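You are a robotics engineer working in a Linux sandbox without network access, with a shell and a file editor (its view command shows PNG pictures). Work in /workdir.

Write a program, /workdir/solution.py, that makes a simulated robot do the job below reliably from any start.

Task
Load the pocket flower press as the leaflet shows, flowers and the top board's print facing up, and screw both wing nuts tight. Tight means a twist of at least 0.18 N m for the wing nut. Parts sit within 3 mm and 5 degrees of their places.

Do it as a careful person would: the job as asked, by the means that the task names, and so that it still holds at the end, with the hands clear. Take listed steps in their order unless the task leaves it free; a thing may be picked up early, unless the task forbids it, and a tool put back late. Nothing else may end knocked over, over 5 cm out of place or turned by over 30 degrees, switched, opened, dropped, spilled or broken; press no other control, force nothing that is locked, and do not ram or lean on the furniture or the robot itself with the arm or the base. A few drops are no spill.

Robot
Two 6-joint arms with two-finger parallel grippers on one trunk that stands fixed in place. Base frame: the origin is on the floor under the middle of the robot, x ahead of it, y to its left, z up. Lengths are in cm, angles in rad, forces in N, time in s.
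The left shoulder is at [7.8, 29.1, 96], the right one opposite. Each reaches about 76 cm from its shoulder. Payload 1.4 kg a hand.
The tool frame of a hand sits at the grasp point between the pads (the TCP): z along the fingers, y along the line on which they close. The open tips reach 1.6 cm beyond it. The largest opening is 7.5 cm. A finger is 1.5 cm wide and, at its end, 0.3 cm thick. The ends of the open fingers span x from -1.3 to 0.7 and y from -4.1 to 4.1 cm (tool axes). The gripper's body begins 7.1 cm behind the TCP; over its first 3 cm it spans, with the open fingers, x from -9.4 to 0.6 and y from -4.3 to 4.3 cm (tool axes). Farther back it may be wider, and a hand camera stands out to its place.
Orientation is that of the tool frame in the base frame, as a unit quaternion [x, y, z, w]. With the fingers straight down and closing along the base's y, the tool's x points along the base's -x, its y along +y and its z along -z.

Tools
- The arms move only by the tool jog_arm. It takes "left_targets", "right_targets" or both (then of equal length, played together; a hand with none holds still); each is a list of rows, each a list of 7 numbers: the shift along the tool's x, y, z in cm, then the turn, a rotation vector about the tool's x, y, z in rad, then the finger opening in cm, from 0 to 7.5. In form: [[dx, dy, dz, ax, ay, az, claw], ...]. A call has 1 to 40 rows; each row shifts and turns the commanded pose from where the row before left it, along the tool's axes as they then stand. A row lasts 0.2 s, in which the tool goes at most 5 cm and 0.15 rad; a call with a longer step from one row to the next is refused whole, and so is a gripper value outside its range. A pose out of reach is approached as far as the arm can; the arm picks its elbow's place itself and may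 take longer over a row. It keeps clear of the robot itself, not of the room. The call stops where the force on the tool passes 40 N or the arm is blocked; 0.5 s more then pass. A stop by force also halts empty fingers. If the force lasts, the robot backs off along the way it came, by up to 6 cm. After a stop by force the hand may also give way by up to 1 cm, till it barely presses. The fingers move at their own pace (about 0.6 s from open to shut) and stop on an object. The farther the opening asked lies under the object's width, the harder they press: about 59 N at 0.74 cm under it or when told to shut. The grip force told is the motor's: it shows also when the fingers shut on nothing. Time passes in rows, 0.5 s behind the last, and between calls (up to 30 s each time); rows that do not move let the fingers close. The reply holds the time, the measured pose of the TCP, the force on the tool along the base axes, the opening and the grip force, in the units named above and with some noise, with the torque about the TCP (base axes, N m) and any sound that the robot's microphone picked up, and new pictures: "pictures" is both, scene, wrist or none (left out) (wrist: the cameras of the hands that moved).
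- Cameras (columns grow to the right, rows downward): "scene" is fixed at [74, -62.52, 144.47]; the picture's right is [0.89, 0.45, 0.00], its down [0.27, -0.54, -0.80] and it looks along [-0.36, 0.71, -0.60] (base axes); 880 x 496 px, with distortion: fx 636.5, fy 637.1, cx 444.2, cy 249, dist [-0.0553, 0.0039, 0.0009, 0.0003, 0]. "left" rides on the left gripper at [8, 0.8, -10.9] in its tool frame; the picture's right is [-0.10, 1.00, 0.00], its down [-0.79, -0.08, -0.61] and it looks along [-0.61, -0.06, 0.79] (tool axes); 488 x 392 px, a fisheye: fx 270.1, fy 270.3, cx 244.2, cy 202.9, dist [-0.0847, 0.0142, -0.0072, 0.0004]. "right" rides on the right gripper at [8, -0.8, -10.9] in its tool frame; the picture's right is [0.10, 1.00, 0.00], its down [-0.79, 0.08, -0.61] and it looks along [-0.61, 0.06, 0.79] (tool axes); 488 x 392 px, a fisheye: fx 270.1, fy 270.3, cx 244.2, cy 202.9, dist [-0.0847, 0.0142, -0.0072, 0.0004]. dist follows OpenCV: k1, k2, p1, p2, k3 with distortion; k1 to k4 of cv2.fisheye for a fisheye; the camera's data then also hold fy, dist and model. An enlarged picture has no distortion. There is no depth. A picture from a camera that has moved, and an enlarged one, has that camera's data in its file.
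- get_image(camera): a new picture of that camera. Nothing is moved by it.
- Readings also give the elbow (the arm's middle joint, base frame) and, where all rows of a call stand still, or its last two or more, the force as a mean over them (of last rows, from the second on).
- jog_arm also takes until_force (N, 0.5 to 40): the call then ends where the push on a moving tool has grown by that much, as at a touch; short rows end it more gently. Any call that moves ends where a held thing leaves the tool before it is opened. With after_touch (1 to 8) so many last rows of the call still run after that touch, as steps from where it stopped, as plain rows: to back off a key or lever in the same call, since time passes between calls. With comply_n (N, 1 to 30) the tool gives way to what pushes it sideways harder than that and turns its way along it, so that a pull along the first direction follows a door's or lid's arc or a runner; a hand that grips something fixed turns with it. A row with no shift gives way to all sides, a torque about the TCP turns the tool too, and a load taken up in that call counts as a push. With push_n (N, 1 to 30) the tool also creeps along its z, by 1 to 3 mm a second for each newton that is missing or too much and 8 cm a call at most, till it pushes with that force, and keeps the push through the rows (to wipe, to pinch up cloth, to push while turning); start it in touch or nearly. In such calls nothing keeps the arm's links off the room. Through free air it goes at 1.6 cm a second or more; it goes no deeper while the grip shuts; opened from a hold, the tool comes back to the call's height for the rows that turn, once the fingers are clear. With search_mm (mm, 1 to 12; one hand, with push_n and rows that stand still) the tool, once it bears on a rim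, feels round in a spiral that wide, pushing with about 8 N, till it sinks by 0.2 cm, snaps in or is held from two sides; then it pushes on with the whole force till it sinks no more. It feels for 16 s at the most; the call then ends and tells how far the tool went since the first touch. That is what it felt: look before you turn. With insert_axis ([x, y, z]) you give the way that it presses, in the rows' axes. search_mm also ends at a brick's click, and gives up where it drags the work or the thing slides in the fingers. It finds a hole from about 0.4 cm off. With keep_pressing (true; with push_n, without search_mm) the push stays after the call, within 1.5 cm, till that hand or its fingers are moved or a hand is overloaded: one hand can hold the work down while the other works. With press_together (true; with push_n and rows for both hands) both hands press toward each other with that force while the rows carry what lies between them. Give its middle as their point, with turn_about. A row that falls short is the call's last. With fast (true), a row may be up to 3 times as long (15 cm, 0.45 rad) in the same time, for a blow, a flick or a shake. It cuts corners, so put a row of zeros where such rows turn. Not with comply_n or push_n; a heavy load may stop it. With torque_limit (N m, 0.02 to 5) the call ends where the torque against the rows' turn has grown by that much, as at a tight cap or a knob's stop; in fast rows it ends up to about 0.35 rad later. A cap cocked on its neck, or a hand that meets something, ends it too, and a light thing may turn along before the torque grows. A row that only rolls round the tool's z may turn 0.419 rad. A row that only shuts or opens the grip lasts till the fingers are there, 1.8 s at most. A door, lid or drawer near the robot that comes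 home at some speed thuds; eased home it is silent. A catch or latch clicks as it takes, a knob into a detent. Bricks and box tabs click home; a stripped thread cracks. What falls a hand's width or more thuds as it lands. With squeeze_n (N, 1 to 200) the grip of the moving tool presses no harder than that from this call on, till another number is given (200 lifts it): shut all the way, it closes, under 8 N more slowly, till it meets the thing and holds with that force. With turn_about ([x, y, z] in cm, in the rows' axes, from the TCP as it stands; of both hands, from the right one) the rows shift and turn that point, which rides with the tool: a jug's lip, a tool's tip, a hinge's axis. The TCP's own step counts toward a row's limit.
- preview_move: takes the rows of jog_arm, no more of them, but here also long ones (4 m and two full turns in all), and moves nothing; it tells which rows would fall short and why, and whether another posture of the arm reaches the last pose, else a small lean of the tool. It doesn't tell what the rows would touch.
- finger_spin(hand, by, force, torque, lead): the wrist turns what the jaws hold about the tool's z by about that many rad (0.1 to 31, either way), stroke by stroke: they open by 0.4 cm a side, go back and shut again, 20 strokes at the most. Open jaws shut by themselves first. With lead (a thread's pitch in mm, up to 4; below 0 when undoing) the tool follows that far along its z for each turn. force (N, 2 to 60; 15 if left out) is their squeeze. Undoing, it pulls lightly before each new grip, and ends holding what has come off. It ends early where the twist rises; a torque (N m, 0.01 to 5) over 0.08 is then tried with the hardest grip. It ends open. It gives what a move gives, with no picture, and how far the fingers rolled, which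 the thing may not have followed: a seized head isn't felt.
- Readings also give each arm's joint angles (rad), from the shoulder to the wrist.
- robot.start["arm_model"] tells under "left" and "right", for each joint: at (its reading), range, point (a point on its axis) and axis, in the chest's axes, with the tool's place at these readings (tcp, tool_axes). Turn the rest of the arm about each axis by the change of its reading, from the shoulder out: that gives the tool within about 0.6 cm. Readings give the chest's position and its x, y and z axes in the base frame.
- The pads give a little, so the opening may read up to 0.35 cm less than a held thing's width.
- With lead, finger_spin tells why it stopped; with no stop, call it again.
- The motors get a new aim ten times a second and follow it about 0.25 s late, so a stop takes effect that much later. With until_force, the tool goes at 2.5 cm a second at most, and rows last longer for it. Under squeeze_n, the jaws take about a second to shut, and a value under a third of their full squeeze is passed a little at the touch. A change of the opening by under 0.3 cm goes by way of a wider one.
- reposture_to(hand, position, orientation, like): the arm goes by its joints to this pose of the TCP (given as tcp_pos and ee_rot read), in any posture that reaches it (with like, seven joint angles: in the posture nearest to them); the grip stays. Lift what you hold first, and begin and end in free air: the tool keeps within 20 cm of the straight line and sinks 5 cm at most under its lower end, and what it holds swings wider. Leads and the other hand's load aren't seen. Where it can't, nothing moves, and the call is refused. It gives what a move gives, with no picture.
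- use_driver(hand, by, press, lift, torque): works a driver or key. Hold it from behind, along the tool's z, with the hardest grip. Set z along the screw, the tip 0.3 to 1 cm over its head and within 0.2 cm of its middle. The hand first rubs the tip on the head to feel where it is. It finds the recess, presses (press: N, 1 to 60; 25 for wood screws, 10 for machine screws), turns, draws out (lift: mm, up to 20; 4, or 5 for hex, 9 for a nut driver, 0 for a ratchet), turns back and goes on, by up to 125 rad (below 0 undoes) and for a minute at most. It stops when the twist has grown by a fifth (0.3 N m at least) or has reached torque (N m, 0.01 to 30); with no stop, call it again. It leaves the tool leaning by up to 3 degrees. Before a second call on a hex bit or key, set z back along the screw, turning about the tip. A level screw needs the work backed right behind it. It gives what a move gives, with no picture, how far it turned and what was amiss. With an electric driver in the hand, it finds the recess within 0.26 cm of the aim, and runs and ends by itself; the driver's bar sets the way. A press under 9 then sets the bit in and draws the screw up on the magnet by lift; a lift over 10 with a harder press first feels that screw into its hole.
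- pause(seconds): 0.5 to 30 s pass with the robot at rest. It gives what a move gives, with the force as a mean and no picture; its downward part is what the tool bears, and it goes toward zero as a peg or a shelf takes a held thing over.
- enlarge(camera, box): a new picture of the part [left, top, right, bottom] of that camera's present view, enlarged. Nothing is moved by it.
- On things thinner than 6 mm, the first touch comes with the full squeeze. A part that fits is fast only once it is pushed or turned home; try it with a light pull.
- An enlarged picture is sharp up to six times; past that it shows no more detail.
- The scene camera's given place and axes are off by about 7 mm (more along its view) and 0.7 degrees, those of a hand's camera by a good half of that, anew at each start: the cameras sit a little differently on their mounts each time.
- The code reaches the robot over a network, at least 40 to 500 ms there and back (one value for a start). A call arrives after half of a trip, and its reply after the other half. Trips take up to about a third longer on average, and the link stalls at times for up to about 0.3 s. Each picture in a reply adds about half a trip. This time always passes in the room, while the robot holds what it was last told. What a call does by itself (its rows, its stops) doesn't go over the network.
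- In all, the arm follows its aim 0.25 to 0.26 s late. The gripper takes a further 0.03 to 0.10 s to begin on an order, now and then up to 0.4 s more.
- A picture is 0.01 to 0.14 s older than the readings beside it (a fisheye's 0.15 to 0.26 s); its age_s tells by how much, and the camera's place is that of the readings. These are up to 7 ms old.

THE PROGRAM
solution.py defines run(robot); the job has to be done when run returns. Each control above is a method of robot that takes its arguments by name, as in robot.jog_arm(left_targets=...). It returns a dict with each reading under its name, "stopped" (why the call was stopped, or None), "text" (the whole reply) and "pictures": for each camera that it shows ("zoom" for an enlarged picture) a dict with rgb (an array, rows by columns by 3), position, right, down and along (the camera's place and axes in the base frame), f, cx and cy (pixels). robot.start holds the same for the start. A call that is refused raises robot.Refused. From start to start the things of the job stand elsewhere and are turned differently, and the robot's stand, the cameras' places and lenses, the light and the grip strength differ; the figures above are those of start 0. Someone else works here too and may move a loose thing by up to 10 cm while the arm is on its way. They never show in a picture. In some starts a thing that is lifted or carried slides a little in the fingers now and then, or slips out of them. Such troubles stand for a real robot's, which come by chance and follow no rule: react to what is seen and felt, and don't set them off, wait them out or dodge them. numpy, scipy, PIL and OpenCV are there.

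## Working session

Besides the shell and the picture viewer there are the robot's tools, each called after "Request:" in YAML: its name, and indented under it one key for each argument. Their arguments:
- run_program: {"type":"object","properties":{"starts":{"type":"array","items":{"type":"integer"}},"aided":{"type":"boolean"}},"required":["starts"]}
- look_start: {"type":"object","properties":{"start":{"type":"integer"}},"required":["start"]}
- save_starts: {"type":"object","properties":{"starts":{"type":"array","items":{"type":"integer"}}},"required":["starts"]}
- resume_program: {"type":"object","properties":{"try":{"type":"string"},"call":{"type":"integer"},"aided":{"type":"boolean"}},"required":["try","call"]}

Start 0 reads:
clock: 0.0
left_tcp_pos: [29.26, 16.56, 98.37]
left_ee_rot: [0.0, 1.0, 0.002, 0.006]
left_ft_force: [-0.3, 1.0, 0.3]
left_torque: [-0.01, -0.02, -0.01]
left_width: 7.5
left_finger_force: 0.0
left_joint angles: [0.457, 0.126, 0.0, 1.677, 1.33, 1.58, 0.457]
left_elbow: [10.69, 27.71, 122.19]
right_tcp_pos: [27.27, -44.74, 97.99]
right_ee_rot: [0.002, 1.0, -0.007, 0.0]
right_ft_force: [0.2, 0.5, 1.3]
right_torque: [-0.01, -0.01, -0.01]
right_width: 7.5
right_finger_force: 0.0
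right_joint angles: [-0.515, 0.086, 0.0, 1.737, 1.312, 1.583, -0.511]
right_elbow: [9.69, -32.09, 122.3]
chest position: [-0.01, 0.02, 96.0]
chest axes: [[1.0, 0.0, 0.0], [0.0, 1.0, 0.0], [0.0, 0.0, 1.0]]
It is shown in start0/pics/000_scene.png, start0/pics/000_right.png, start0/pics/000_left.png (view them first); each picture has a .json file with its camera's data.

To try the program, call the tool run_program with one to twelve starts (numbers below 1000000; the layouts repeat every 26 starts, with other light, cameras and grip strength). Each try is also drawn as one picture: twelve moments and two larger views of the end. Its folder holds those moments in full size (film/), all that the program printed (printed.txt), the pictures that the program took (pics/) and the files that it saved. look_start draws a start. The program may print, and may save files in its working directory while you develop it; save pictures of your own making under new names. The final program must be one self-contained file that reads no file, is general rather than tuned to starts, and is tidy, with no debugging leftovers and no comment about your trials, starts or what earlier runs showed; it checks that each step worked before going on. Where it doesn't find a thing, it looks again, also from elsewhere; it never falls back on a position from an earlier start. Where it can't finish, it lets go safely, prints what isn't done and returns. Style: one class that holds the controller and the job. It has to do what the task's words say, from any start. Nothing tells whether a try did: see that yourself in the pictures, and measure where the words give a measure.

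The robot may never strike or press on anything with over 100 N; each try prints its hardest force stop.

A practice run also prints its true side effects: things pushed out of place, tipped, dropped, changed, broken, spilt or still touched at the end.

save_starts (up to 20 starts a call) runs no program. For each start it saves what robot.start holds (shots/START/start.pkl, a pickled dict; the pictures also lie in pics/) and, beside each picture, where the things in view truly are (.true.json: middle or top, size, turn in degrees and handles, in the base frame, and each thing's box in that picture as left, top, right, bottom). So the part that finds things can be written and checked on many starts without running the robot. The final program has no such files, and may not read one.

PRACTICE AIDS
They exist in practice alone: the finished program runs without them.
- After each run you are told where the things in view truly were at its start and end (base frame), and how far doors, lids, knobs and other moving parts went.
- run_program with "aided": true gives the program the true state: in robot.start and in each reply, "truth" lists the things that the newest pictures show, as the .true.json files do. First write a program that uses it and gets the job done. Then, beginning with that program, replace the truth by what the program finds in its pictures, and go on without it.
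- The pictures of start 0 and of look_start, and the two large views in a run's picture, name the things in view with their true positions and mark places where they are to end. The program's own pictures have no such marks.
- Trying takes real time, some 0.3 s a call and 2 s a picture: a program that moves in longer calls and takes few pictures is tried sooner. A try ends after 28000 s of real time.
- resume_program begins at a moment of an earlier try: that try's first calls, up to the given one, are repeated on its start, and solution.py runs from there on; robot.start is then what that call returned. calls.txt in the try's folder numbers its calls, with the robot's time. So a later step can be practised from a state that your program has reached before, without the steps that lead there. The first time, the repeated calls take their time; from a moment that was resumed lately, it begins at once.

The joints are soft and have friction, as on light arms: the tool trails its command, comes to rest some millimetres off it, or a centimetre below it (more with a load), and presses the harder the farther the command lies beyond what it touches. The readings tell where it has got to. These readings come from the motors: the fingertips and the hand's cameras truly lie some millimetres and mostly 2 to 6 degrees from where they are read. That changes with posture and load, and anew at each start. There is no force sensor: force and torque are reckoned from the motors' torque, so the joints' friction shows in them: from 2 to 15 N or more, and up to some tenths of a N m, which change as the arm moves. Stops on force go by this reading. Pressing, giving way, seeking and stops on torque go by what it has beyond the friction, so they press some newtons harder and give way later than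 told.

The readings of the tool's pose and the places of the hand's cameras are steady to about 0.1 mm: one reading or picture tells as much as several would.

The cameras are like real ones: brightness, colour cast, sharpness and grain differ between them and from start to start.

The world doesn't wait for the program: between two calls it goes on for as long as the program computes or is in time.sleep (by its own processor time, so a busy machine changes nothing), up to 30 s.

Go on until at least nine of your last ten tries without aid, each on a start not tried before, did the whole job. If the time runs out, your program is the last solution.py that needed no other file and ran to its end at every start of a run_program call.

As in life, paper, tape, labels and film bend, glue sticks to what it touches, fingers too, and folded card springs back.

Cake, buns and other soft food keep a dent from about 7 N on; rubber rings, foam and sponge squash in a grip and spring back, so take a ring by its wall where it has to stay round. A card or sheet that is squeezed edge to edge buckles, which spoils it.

```bash
cd /workdir; ls -laR . | head -50; for f in start0/pics/*.json; do echo $f; cat $f; echo; done; nproc; python3 -c "import cv2, scipy, numpy; print(cv2.__version__, scipy.__version__, numpy.__version__)"; python3 --version
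```

```text
.:
total 16
drwxr-xr-x  4 agent agent 4096 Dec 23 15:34 .
drwxr-xr-x 22 root  root  4096 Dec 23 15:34 ..
drwxr-xr-x  2 agent agent 4096 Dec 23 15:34 pics
drwxr-xr-x  3 agent agent 4096 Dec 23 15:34 start0

./pics:
total 8
drwxr-xr-x 2 agent agent 4096 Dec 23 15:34 .
drwxr-xr-x 4 agent agent 4096 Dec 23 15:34 ..

./start0:
total 12
drwxr-xr-x 3 agent agent 4096 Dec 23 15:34 .
drwxr-xr-x 4 agent agent 4096 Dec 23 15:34 ..
drwxr-xr-x 2 agent agent 4096 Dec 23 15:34 pics

./start0/pics:
total 1348
drwxr-xr-x 2 agent agent   4096 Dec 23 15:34 .
drwxr-xr-x 3 agent agent   4096 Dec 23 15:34 ..
-rw-r--r-- 1 agent agent    271 Jan  1  1970 000_left.json
-rw-r--r-- 1 agent agent 335225 Jan  1  1970 000_left.png
-rw-r--r-- 1 agent agent    274 Jan  1  1970 000_right.json
-rw-r--r-- 1 agent agent 294889 Jan  1  1970 000_right.png
-rw-r--r-- 1 agent agent    269 Jan  1  1970 000_scene.json
-rw-r--r-- 1 agent agent 728359 Jan  1  1970 000_scene.png
start0/pics/000_left.json
{"position": [21.14, 17.24, 109.18], "right": [0.0978, 0.9952, 0.0036], "down": [0.7792, -0.0789, 0.6218], "along": [0.6191, -0.058, -0.7832], "f": 270.1, "cx": 244.2, "cy": 202.9, "fy": 270.3, "dist": [-0.0847, 0.0142, -0.0072, 0.0004], "model": "fisheye", "age_s": 0.2}
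start0/pics/000_right.json
{"position": [19.22, -45.31, 109.02], "right": [-0.0941, 0.9954, -0.0154], "down": [0.7876, 0.0839, 0.6104], "along": [0.609, 0.0453, -0.7919], "f": 270.1, "cx": 244.2, "cy": 202.9, "fy": 270.3, "dist": [-0.0847, 0.0142, -0.0072, 0.0004], "model": "fisheye", "age_s": 0.158}
start0/pics/000_scene.json
{"position": [74.0, -62.52, 144.47], "right": [0.892, 0.452, 0.0], "down": [0.2734, -0.5394, -0.7964], "along": [-0.36, 0.7104, -0.6047], "f": 636.5, "cx": 444.2, "cy": 249.0, "fy": 637.1, "dist": [-0.0553, 0.0039, 0.0009, 0.0003, 0], "model": "radial", "age_s": 0.051}
2
4.12.0 1.16.1 2.3.5
Python 3.13.15
```

View /workdir/start0/pics/000_scene.png

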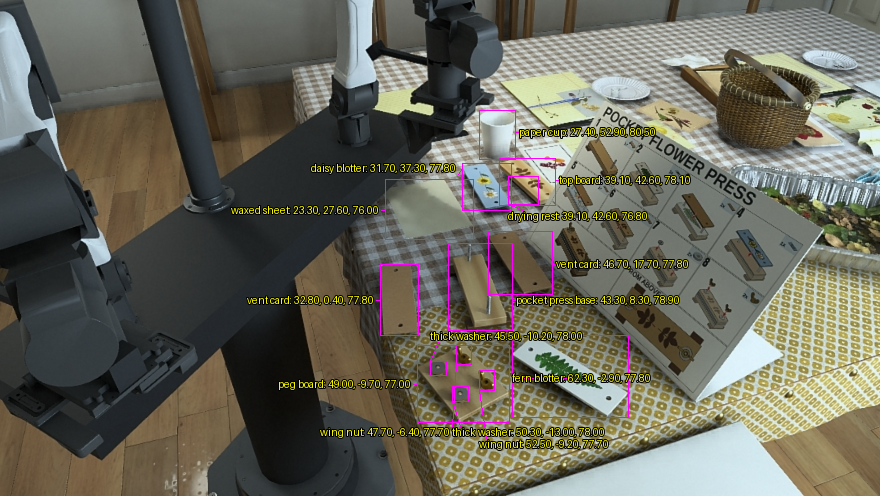

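View /workdir/start0/pics/000_right.png

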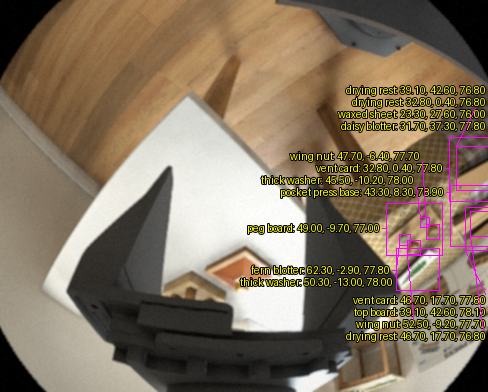

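View /workdir/start0/pics/000_left.png

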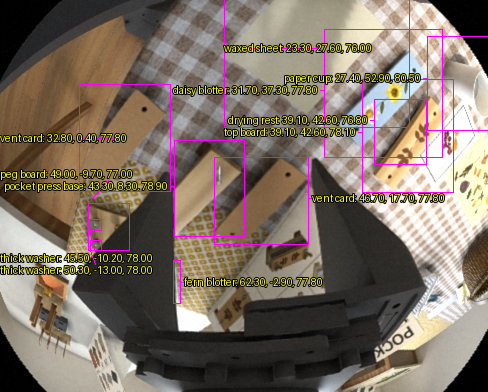

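Request:
save_starts:
  starts: [0,1,2,3,4,5,6,7,8,9,10,11,12,13,14,15,16,17,18,19]

```text
shots/0: start.pkl, pics/000_scene.true.json, pics/000_right.true.json, pics/000_left.true.json
shots/1: start.pkl, pics/000_scene.true.json, pics/000_right.true.json, pics/000_left.true.json
shots/2: start.pkl, pics/000_scene.true.json, pics/000_right.true.json, pics/000_left.true.json
shots/3: start.pkl, pics/000_scene.true.json, pics/000_right.true.json, pics/000_left.true.json
shots/4: start.pkl, pics/000_scene.true.json, pics/000_right.true.json, pics/000_left.true.json
shots/5: start.pkl, pics/000_scene.true.json, pics/000_right.true.json, pics/000_left.true.json
shots/6: start.pkl, pics/000_scene.true.json, pics/000_right.true.json, pics/000_left.true.json
shots/7: start.pkl, pics/000_scene.true.json, pics/000_right.true.json, pics/000_left.true.json
shots/8: start.pkl, pics/000_scene.true.json, pics/000_right.true.json, pics/000_left.true.json
shots/9: start.pkl, pics/000_scene.true.json, pics/000_right.true.json, pics/000_left.true.json
shots/10: start.pkl, pics/000_scene.true.json, pics/000_right.true.json, pics/000_left.true.json
shots/11: start.pkl, pics/000_scene.true.json, pics/000_right.true.json, pics/000_left.true.json
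shots/12: start.pkl, pics/000_scene.true.json, pics/000_right.true.json, pics/000_left.true.json
shots/13: start.pkl, pics/000_scene.true.json, pics/000_right.true.json, pics/000_left.true.json
shots/14: start.pkl, pics/000_scene.true.json, pics/000_right.true.json, pics/000_left.true.json
shots/15: start.pkl, pics/000_scene.true.json, pics/000_right.true.json, pics/000_left.true.json
shots/16: start.pkl, pics/000_scene.true.json, pics/000_right.true.json, pics/000_left.true.json
shots/17: start.pkl, pics/000_scene.true.json, pics/000_right.true.json, pics/000_left.true.json
shots/18: start.pkl, pics/000_scene.true.json, pics/000_right.true.json, pics/000_left.true.json
shots/19: start.pkl, pics/000_scene.true.json, pics/000_right.true.json, pics/000_left.true.json
```

Request:
save_starts:
  starts: [20,21,22,23,24,25]

```text
shots/20: start.pkl, pics/000_scene.true.json, pics/000_right.true.json, pics/000_left.true.json
shots/21: start.pkl, pics/000_scene.true.json, pics/000_right.true.json, pics/000_left.true.json
shots/22: start.pkl, pics/000_scene.true.json, pics/000_right.true.json, pics/000_left.true.json
shots/23: start.pkl, pics/000_scene.true.json, pics/000_right.true.json, pics/000_left.true.json
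shots/24: start.pkl, pics/000_scene.true.json, pics/000_right.true.json, pics/000_left.true.json
shots/25: start.pkl, pics/000_scene.true.json, pics/000_right.true.json, pics/000_left.true.json
```

```bash
cd /workdir; ls shots/0 shots/0/pics; cat shots/0/pics/000_scene.true.json; echo; python3 -c "
import pickle
s=pickle.load(open('shots/0/start.pkl','rb'))
for k,v in s.items():
    if k=='pictures':
        for c,p in v.items(): print(c,{a:(b.shape if a=='rgb' else b) for a,b in p.items()})
    else: print(k,':',v)
"
```

```text
shots/0:
pics
start.pkl

shots/0/pics:
000_left.json
000_left.png
000_left.true.json
000_right.json
000_right.png
000_right.true.json
000_scene.json
000_scene.png
000_scene.true.json
{"time_s": 0.0, "things": [{"name": "pocket press base", "centre": [43.3, 8.3, 78.9], "size": [16.0, 7.2, 5.8], "yaw": -52.0, "tilt": 0, "foot_top_z": [76.0, 81.8], "box": [448, 243, 512, 330]}, {"name": "fern blotter", "centre": [62.3, -2.9, 77.8], "size": [16.0, 5.2, 0.4], "yaw": -16.0, "tilt": 0, "foot_top_z": [77.6, 78.0], "box": [512, 335, 628, 417]}, {"name": "vent card", "centre": [46.7, 17.7, 77.8], "size": [16.0, 5.2, 0.4], "yaw": -45.0, "tilt": 0, "foot_top_z": [77.6, 78.0], "box": [488, 231, 552, 294]}, {"name": "daisy blotter", "centre": [31.7, 37.3, 77.8], "size": [16.0, 5.2, 0.4], "yaw": -48.0, "tilt": 0, "foot_top_z": [77.6, 78.0], "box": [462, 163, 511, 210]}, {"name": "vent card", "centre": [32.8, 0.4, 77.8], "size": [16.0, 5.2, 0.4], "yaw": -57.0, "tilt": 0, "foot_top_z": [77.6, 78.0], "box": [380, 264, 418, 335]}, {"name": "top board", "centre": [39.1, 42.6, 78.1], "size": [16.0, 5.2, 1.0], "yaw": -37.0, "tilt": 0, "foot_top_z": [77.6, 78.6], "box": [499, 158, 555, 205]}, {"name": "thick washer", "centre": [45.5, -10.2, 78.0], "size": [2.2, 2.2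, 0.4], "yaw": -30.0, "tilt": 0, "foot_top_z": [77.8, 78.2], "box": [430, 361, 446, 375]}, {"name": "thick washer", "centre": [50.3, -13.0, 78.0], "size": [2.2, 2.2, 0.4], "yaw": -30.0, "tilt": 0, "foot_top_z": [77.8, 78.2], "box": [452, 386, 468, 401]}, {"name": "wing nut", "centre": [47.7, -6.4, 77.7], "size": [3.4, 1.4, 1.9], "yaw": -30.0, "tilt": 0, "foot_top_z": [76.8, 78.7], "box": [456, 345, 471, 364]}, {"name": "wing nut", "centre": [52.5, -9.2, 77.7], "size": [3.4, 1.4, 1.9], "yaw": -30.0, "tilt": 0, "foot_top_z": [76.8, 78.7], "box": [479, 370, 494, 390]}, {"name": "waxed sheet", "centre": [23.3, 27.6, 76.0], "size": [18.0, 13.0, 0.0], "yaw": 135.0, "tilt": 0, "foot_top_z": [76.0, 76.0], "box": [385, 179, 473, 239]}, {"name": "drying rest", "centre": [32.8, 0.4, 76.8], "size": [11.0, 3.2, 1.6], "yaw": -57.0, "tilt": 0, "foot_top_z": [76.0, 77.6]}, {"name": "drying rest", "centre": [46.7, 17.7, 76.8], "size": [11.0, 3.2, 1.6], "yaw": -45.0, "tilt": 0, "foot_top_z": [76.0, 77.6]}, {"name": "drying rest", "centre": [39.1, 42.6, 76.8], "size": [11.0, 3.2, 1.6], "yaw": -37.0, "tilt": 0, "foot_top_z": [76.0, 77.6], "box": [508, 176, 538, 204]}, {"name": "peg board", "centre": [49.0, -9.7, 77.0], "size": [11.0, 8.4, 2.1], "yaw": -30.0, "tilt": 0, "foot_top_z": [76.0, 78.1], "box": [417, 345, 509, 422]}, {"name": "paper cup", "centre": [27.4, 52.9, 80.5], "size": [7.7, 7.5, 8.9], "yaw": 135.0, "tilt": 0, "foot_top_z": [76.0, 84.9], "box": [479, 110, 515, 159]}]}
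stopped : None
text : clock: 0.0
left_tcp_pos: [29.26, 16.56, 98.37]
left_ee_rot: [0.0, 1.0, 0.002, 0.006]
left_ft_force: [-0.3, 1.0, 0.3]
left_torque: [-0.01, -0.02, -0.01]
left_width: 7.5
left_finger_force: 0.0
left_joint angles: [0.457, 0.126, 0.0, 1.677, 1.33, 1.58, 0.457]
left_elbow: [10.69, 27.71, 122.19]
right_tcp_pos: [27.27, -44.74, 97.99]
right_ee_rot: [0.002, 1.0, -0.007, 0.0]
right_ft_force: [0.2, 0.5, 1.3]
right_torque: [-0.01, -0.01, -0.01]
right_width: 7.5
right_finger_force: 0.0
right_joint angles: [-0.515, 0.086, 0.0, 1.737, 1.312, 1.583, -0.511]
right_elbow: [9.69, -32.09, 122.3]
chest position: [-0.01, 0.02, 96.0]
chest axes: [[1.0, 0.0, 0.0], [0.0, 1.0, 0.0], [0.0, 0.0, 1.0]]
clock : 0.0
left_tcp_pos : [29.26, 16.56, 98.37]
left_ee_rot : [0.0, 1.0, 0.002, 0.006]
left_ft_force : [-0.3, 1.0, 0.3]
left_torque : [-0.01, -0.02, -0.01]
left_width : 7.5
left_finger_force : 0.0
left_joint angles : [0.457, 0.126, 0.0, 1.677, 1.33, 1.58, 0.457]
left_elbow : [10.69, 27.71, 122.19]
right_tcp_pos : [27.27, -44.74, 97.99]
right_ee_rot : [0.002, 1.0, -0.007, 0.0]
right_ft_force : [0.2, 0.5, 1.3]
right_torque : [-0.01, -0.01, -0.01]
right_width : 7.5
right_finger_force : 0.0
right_joint angles : [-0.515, 0.086, 0.0, 1.737, 1.312, 1.583, -0.511]
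right_elbow : [9.69, -32.09, 122.3]
chest position : [-0.01, 0.02, 96.0]
chest axes : [[1.0, 0.0, 0.0], [0.0, 1.0, 0.0], [0.0, 0.0, 1.0]]
scene {'position': array([ 74.  , -62.52, 144.47]), 'right': array([0.892, 0.452, 0.   ]), 'down': array([ 0.2734, -0.5394, -0.7964]), 'along': array([-0.36  ,  0.7104, -0.6047]), 'f': 636.5, 'cx': 444.2, 'cy': 249.0, 'fy': 637.1, 'dist': array([-0.0553,  0.0039,  0.0009,  0.0003,  0.    ]), 'model': 'radial', 'age_s': 0.051, 'rgb': (496, 880, 3)}
right {'position': array([ 19.22, -45.31, 109.02]), 'right': array([-0.0941,  0.9954, -0.0154]), 'down': array([0.7876, 0.0839, 0.6104]), 'along': array([ 0.609 ,  0.0453, -0.7919]), 'f': 270.1, 'cx': 244.2, 'cy': 202.9, 'fy': 270.3, 'dist': array([-0.0847,  0.0142, -0.0072,  0.0004]), 'model': 'fisheye', 'age_s': 0.158, 'rgb': (392, 488, 3)}
left {'position': array([ 21.14,  17.24, 109.18]), 'right': array([0.0978, 0.9952, 0.0036]), 'down': array([ 0.7792, -0.0789,  0.6218]), 'along': array([ 0.6191, -0.058 , -0.7832]), 'f': 270.1, 'cx': 244.2, 'cy': 202.9, 'fy': 270.3, 'dist': array([-0.0847,  0.0142, -0.0072,  0.0004]), 'model': 'fisheye', 'age_s': 0.2, 'rgb': (392, 488, 3)}
arm_model : {'left': {'at': [0.45763, 0.12497, 0.0, 1.67656, 1.33064, 1.57952, 0.45693], 'range': [[-2.58309, 3.01942], [-1.53589, 2.05949], [0.0, 0.0], [0.03491, 3.05433], [-1.53589, 1.53589], [0.03491, 3.10669], [-2.05949, 2.05949]], 'point': [[6.0, 30.0, -4.09], [7.79, 29.11, 0.0], [7.79, 29.11, 0.0], [10.75, 27.66, 26.19], [33.37, 16.52, 26.43], [36.98, 14.74, 19.07], [33.48, 16.5, 15.5]], 'axis': [[0.0, 0.0, -1.0], [0.4418, 0.8971, 0.0], [0.0, 0.0, 0.0], [0.4418, 0.8971, 0.0], [0.4418, 0.8971, 0.0], [0.8971, -0.4418, 0.0094], [-0.0123, -0.0036, 0.9999]], 'slides': [False, False, False, False, False, False, False],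 'tcp': [29.24, 16.55, 2.35], 'tool_axes': [[-0.9999, 0.0006, -0.0123], [0.0006, 1.0, 0.0036], [0.0123, 0.0036, -0.9999]]}, 'right': {'at': [-0.5147, 0.08552, 0.0, 1.7366, 1.31284, 1.58354, -0.51068], 'range': [[-2.58309, 3.01942], [-1.53589, 2.05949], [0.0, 0.0], [0.03491, 3.05433], [-1.53589, 1.53589], [0.03491, 3.10669], [-2.05949, 2.05949]], 'point': [[6.0, -30.0, -4.09], [7.74, -30.98, 0.0], [7.74, -30.98, 0.0], [9.71, -32.09, 26.3], [31.66, -44.51, 26.02], [35.14, -46.48, 18.65], [31.7, -44.58, 15.09]], 'axis': [[0.0, 0.0, 1.0], [0.4922, 0.8705, 0.0], [0.0, 0.0, 0.0], [0.4922, 0.8705, 0.0], [0.4922, 0.8705, 0.0], [-0.8705, 0.4922, -0.0066], [-0.0006, -0.0144, -0.9999]], 'slides': [False, False, False, False, False, False, False], 'tcp': [27.29, -44.75, 2.0], 'tool_axes': [[-1.0, 0.0041, 0.0005], [0.004, 0.9999, -0.0144], [-0.0006, -0.0144, -0.9999]]}}
```

View /workdir/shots/0/pics/000_scene.png

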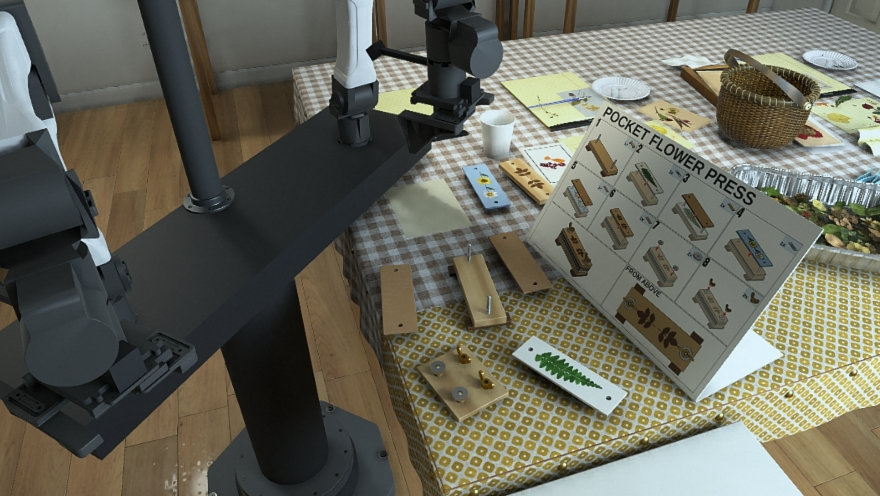

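```bash
cd /workdir; mkdir -p dev; python3 -c "
from PIL import Image, ImageDraw
for g in range(0,26,6):
    ims=[Image.open(f'shots/{i}/pics/000_scene.png').convert('RGB') for i in range(g,min(g+6,26))]
    W=Image.new('RGB',(880*2,496*3))
    for k,im in enumerate(ims):
        ImageDraw.Draw(im).text((5,5),str(g+k),fill=(255,255,0),font_size=30)
        W.paste(im,((k%2)*880,(k//2)*496))
    W.save(f'dev/m{g}.png')
"
cat > solution.py <<'E'
def run(robot):
    robot.enlarge(camera="scene", box=[520, 90, 830, 400])
    robot.enlarge(camera="scene", box=[570, 110, 720, 230])
    robot.enlarge(camera="scene", box=[540, 170, 690, 300])
    robot.enlarge(camera="scene", box=[660, 160, 810, 300])
    robot.enlarge(camera="scene", box=[600, 240, 760, 390])
    robot.enlarge(camera="scene", box=[410, 330, 520, 430])
    robot.enlarge(camera="scene", box=[430, 230, 560, 340])
E
```

```text
(no output)
```

Request:
run_program:
  starts: [0]

```text
start 0: the program ran to its end; ended at 1 s after 7 calls; force stops 0; side effects: none; picture: runs/003_start0/film.png
truly, at the start (base frame, cm): pocket press base middle [43.3, 8.3, 78.9], turned -52.0 degrees; fern blotter middle [62.3, -2.9, 77.8], turned -16.0 degrees; vent card middle [46.7, 17.7, 77.8], turned -45.0 degrees; daisy blotter middle [31.7, 37.3, 77.8], turned -48.0 degrees; vent card middle [32.8, 0.4, 77.8], turned -57.0 degrees; top board middle [39.1, 42.6, 78.1], turned -37.0 degrees; thick washer middle [45.5, -10.2, 78.0], turned -30.0 degrees; thick washer middle [50.3, -13.0, 78.0], turned -30.0 degrees; wing nut middle [47.7, -6.4, 77.7], turned -30.0 degrees; wing nut middle [52.5, -9.2, 77.7], turned -30.0 degrees; waxed sheet middle [23.3, 27.6, 76.0], turned 135.0 degrees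; drying rest middle [32.8, 0.4, 76.8], turned -57.0 degrees; drying rest middle [46.7, 17.7, 76.8], turned -45.0 degrees; drying rest middle [39.1, 42.6, 76.8], turned -37.0 degrees; peg board middle [49.0, -9.7, 77.0], turned -30.0 degrees; paper cup middle [27.4, 52.9, 80.5], turned 135.0 degrees
truly, at the end (base frame, cm): pocket press base middle [43.3, 8.3, 78.9], turned -52.0 degrees; fern blotter middle [62.3, -2.9, 77.8], turned -16.0 degrees; vent card middle [46.7, 17.7, 77.8], turned -45.0 degrees; daisy blotter middle [31.7, 37.3, 77.8], turned -48.0 degrees; vent card middle [32.8, 0.4, 77.8], turned -57.0 degrees; top board middle [39.1, 42.6, 78.1], turned -37.0 degrees; thick washer middle [45.5, -10.2, 78.0], turned -30.0 degrees; thick washer middle [50.3, -13.0, 78.0], turned -30.0 degrees; wing nut middle [47.7, -6.4, 77.7], turned -30.0 degrees; wing nut middle [52.5, -9.2, 77.7], turned -30.0 degrees; waxed sheet middle [23.3, 27.6, 76.0], turned 135.0 degrees; drying rest middle [32.8, 0.4, 76.8], turned -57.0 degrees; drying rest middle [46.7, 17.7, 76.8], turned -45.0 degrees; drying rest middle [39.1, 42.6, 76.8], turned -37.0 degrees; peg board middle [49.0, -9.7, 77.0], turned -30.0 degrees; paper cup middle [27.4, 52.9, 80.5], turned 135.0 degrees
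```

View /workdir/dev/m0.png

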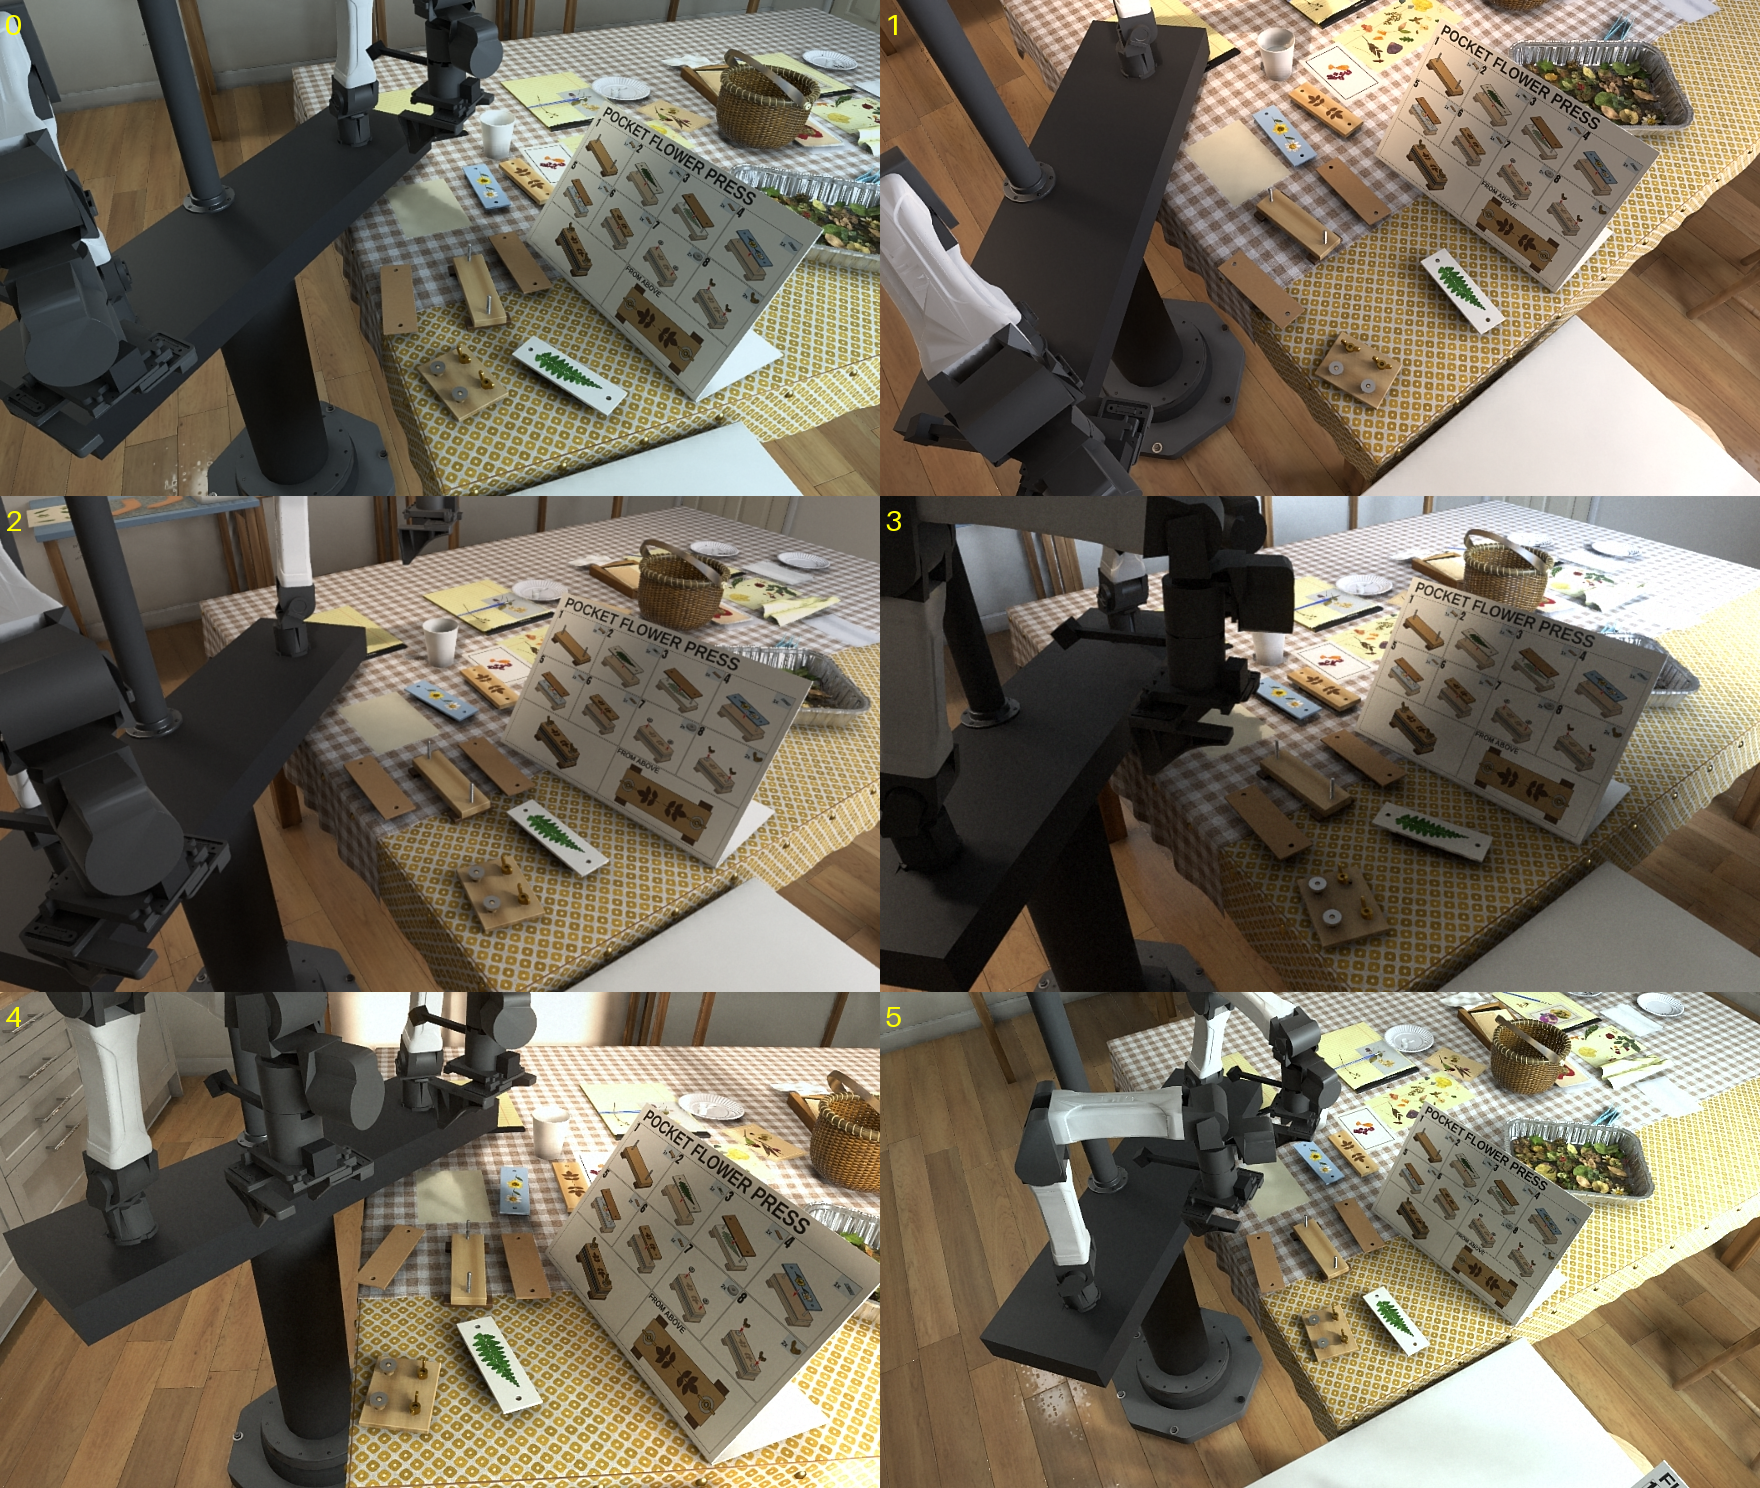

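```bash
cd /workdir; ls -R runs/003_start0; cat runs/003_start0/calls.txt; cat runs/003_start0/pics/001*.json; python3 -c "
from PIL import Image; import glob
for f in sorted(glob.glob('runs/003_start0/pics/*.png')): print(f, Image.open(f).size)"
```

```text
runs/003_start0:
calls.txt
film
film.png
pics
printed.txt
solution.py

runs/003_start0/film:
00_0s.png
01_0s.png
02_0s.png
03_0s.png
04_0s.png
05_0s.png
06_1s.png
07_1s.png
08_1s.png
09_1s.png
10_1s.png
11_1s.png

runs/003_start0/pics:
000_left.json
000_left.png
000_right.json
000_right.png
000_scene.json
000_scene.png
001_zoom.json
001_zoom.png
002_zoom.json
002_zoom.png
003_zoom.json
003_zoom.png
004_zoom.json
004_zoom.png
005_zoom.json
005_zoom.png
006_zoom.json
006_zoom.png
007_zoom.json
007_zoom.png
1 0.1 s enlarge
2 0.2 s enlarge
3 0.3 s enlarge
4 0.5 s enlarge
5 0.6 s enlarge
6 0.7 s enlarge
7 0.8 s enlarge
{"position": [74.0, -62.52, 144.47], "right": [0.892, 0.452, 0.0], "down": [0.2734, -0.5394, -0.7964], "along": [-0.36, 0.7104, -0.6047], "f": 998.2, "cx": 153.6, "cy": 255.5, "age_s": 0.065}runs/003_start0/pics/000_left.png (488, 392)
runs/003_start0/pics/000_right.png (488, 392)
runs/003_start0/pics/000_scene.png (880, 496)
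runs/003_start0/pics/001_zoom.png (880, 497)
runs/003_start0/pics/002_zoom.png (880, 497)
runs/003_start0/pics/003_zoom.png (880, 497)
runs/003_start0/pics/004_zoom.png (880, 497)
runs/003_start0/pics/005_zoom.png (880, 497)
runs/003_start0/pics/006_zoom.png (880, 497)
runs/003_start0/pics/007_zoom.png (880, 497)
```

View /workdir/runs/003_start0/pics/001_zoom.png

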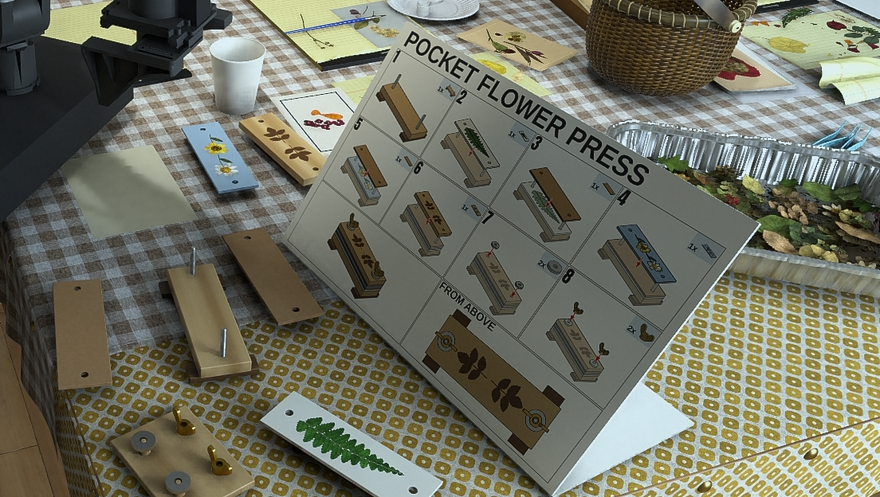

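```bash
cd /workdir; python3 -c "
from PIL import Image
ims=[Image.open(f'runs/003_start0/pics/00{i}_zoom.png').convert('RGB') for i in range(2,8)]
W=Image.new('RGB',(880*2,497*3))
for k,im in enumerate(ims): W.paste(im,((k%2)*880,(k//2)*497))
W.save('dev/a.png')"
```

```text
(no output)
```

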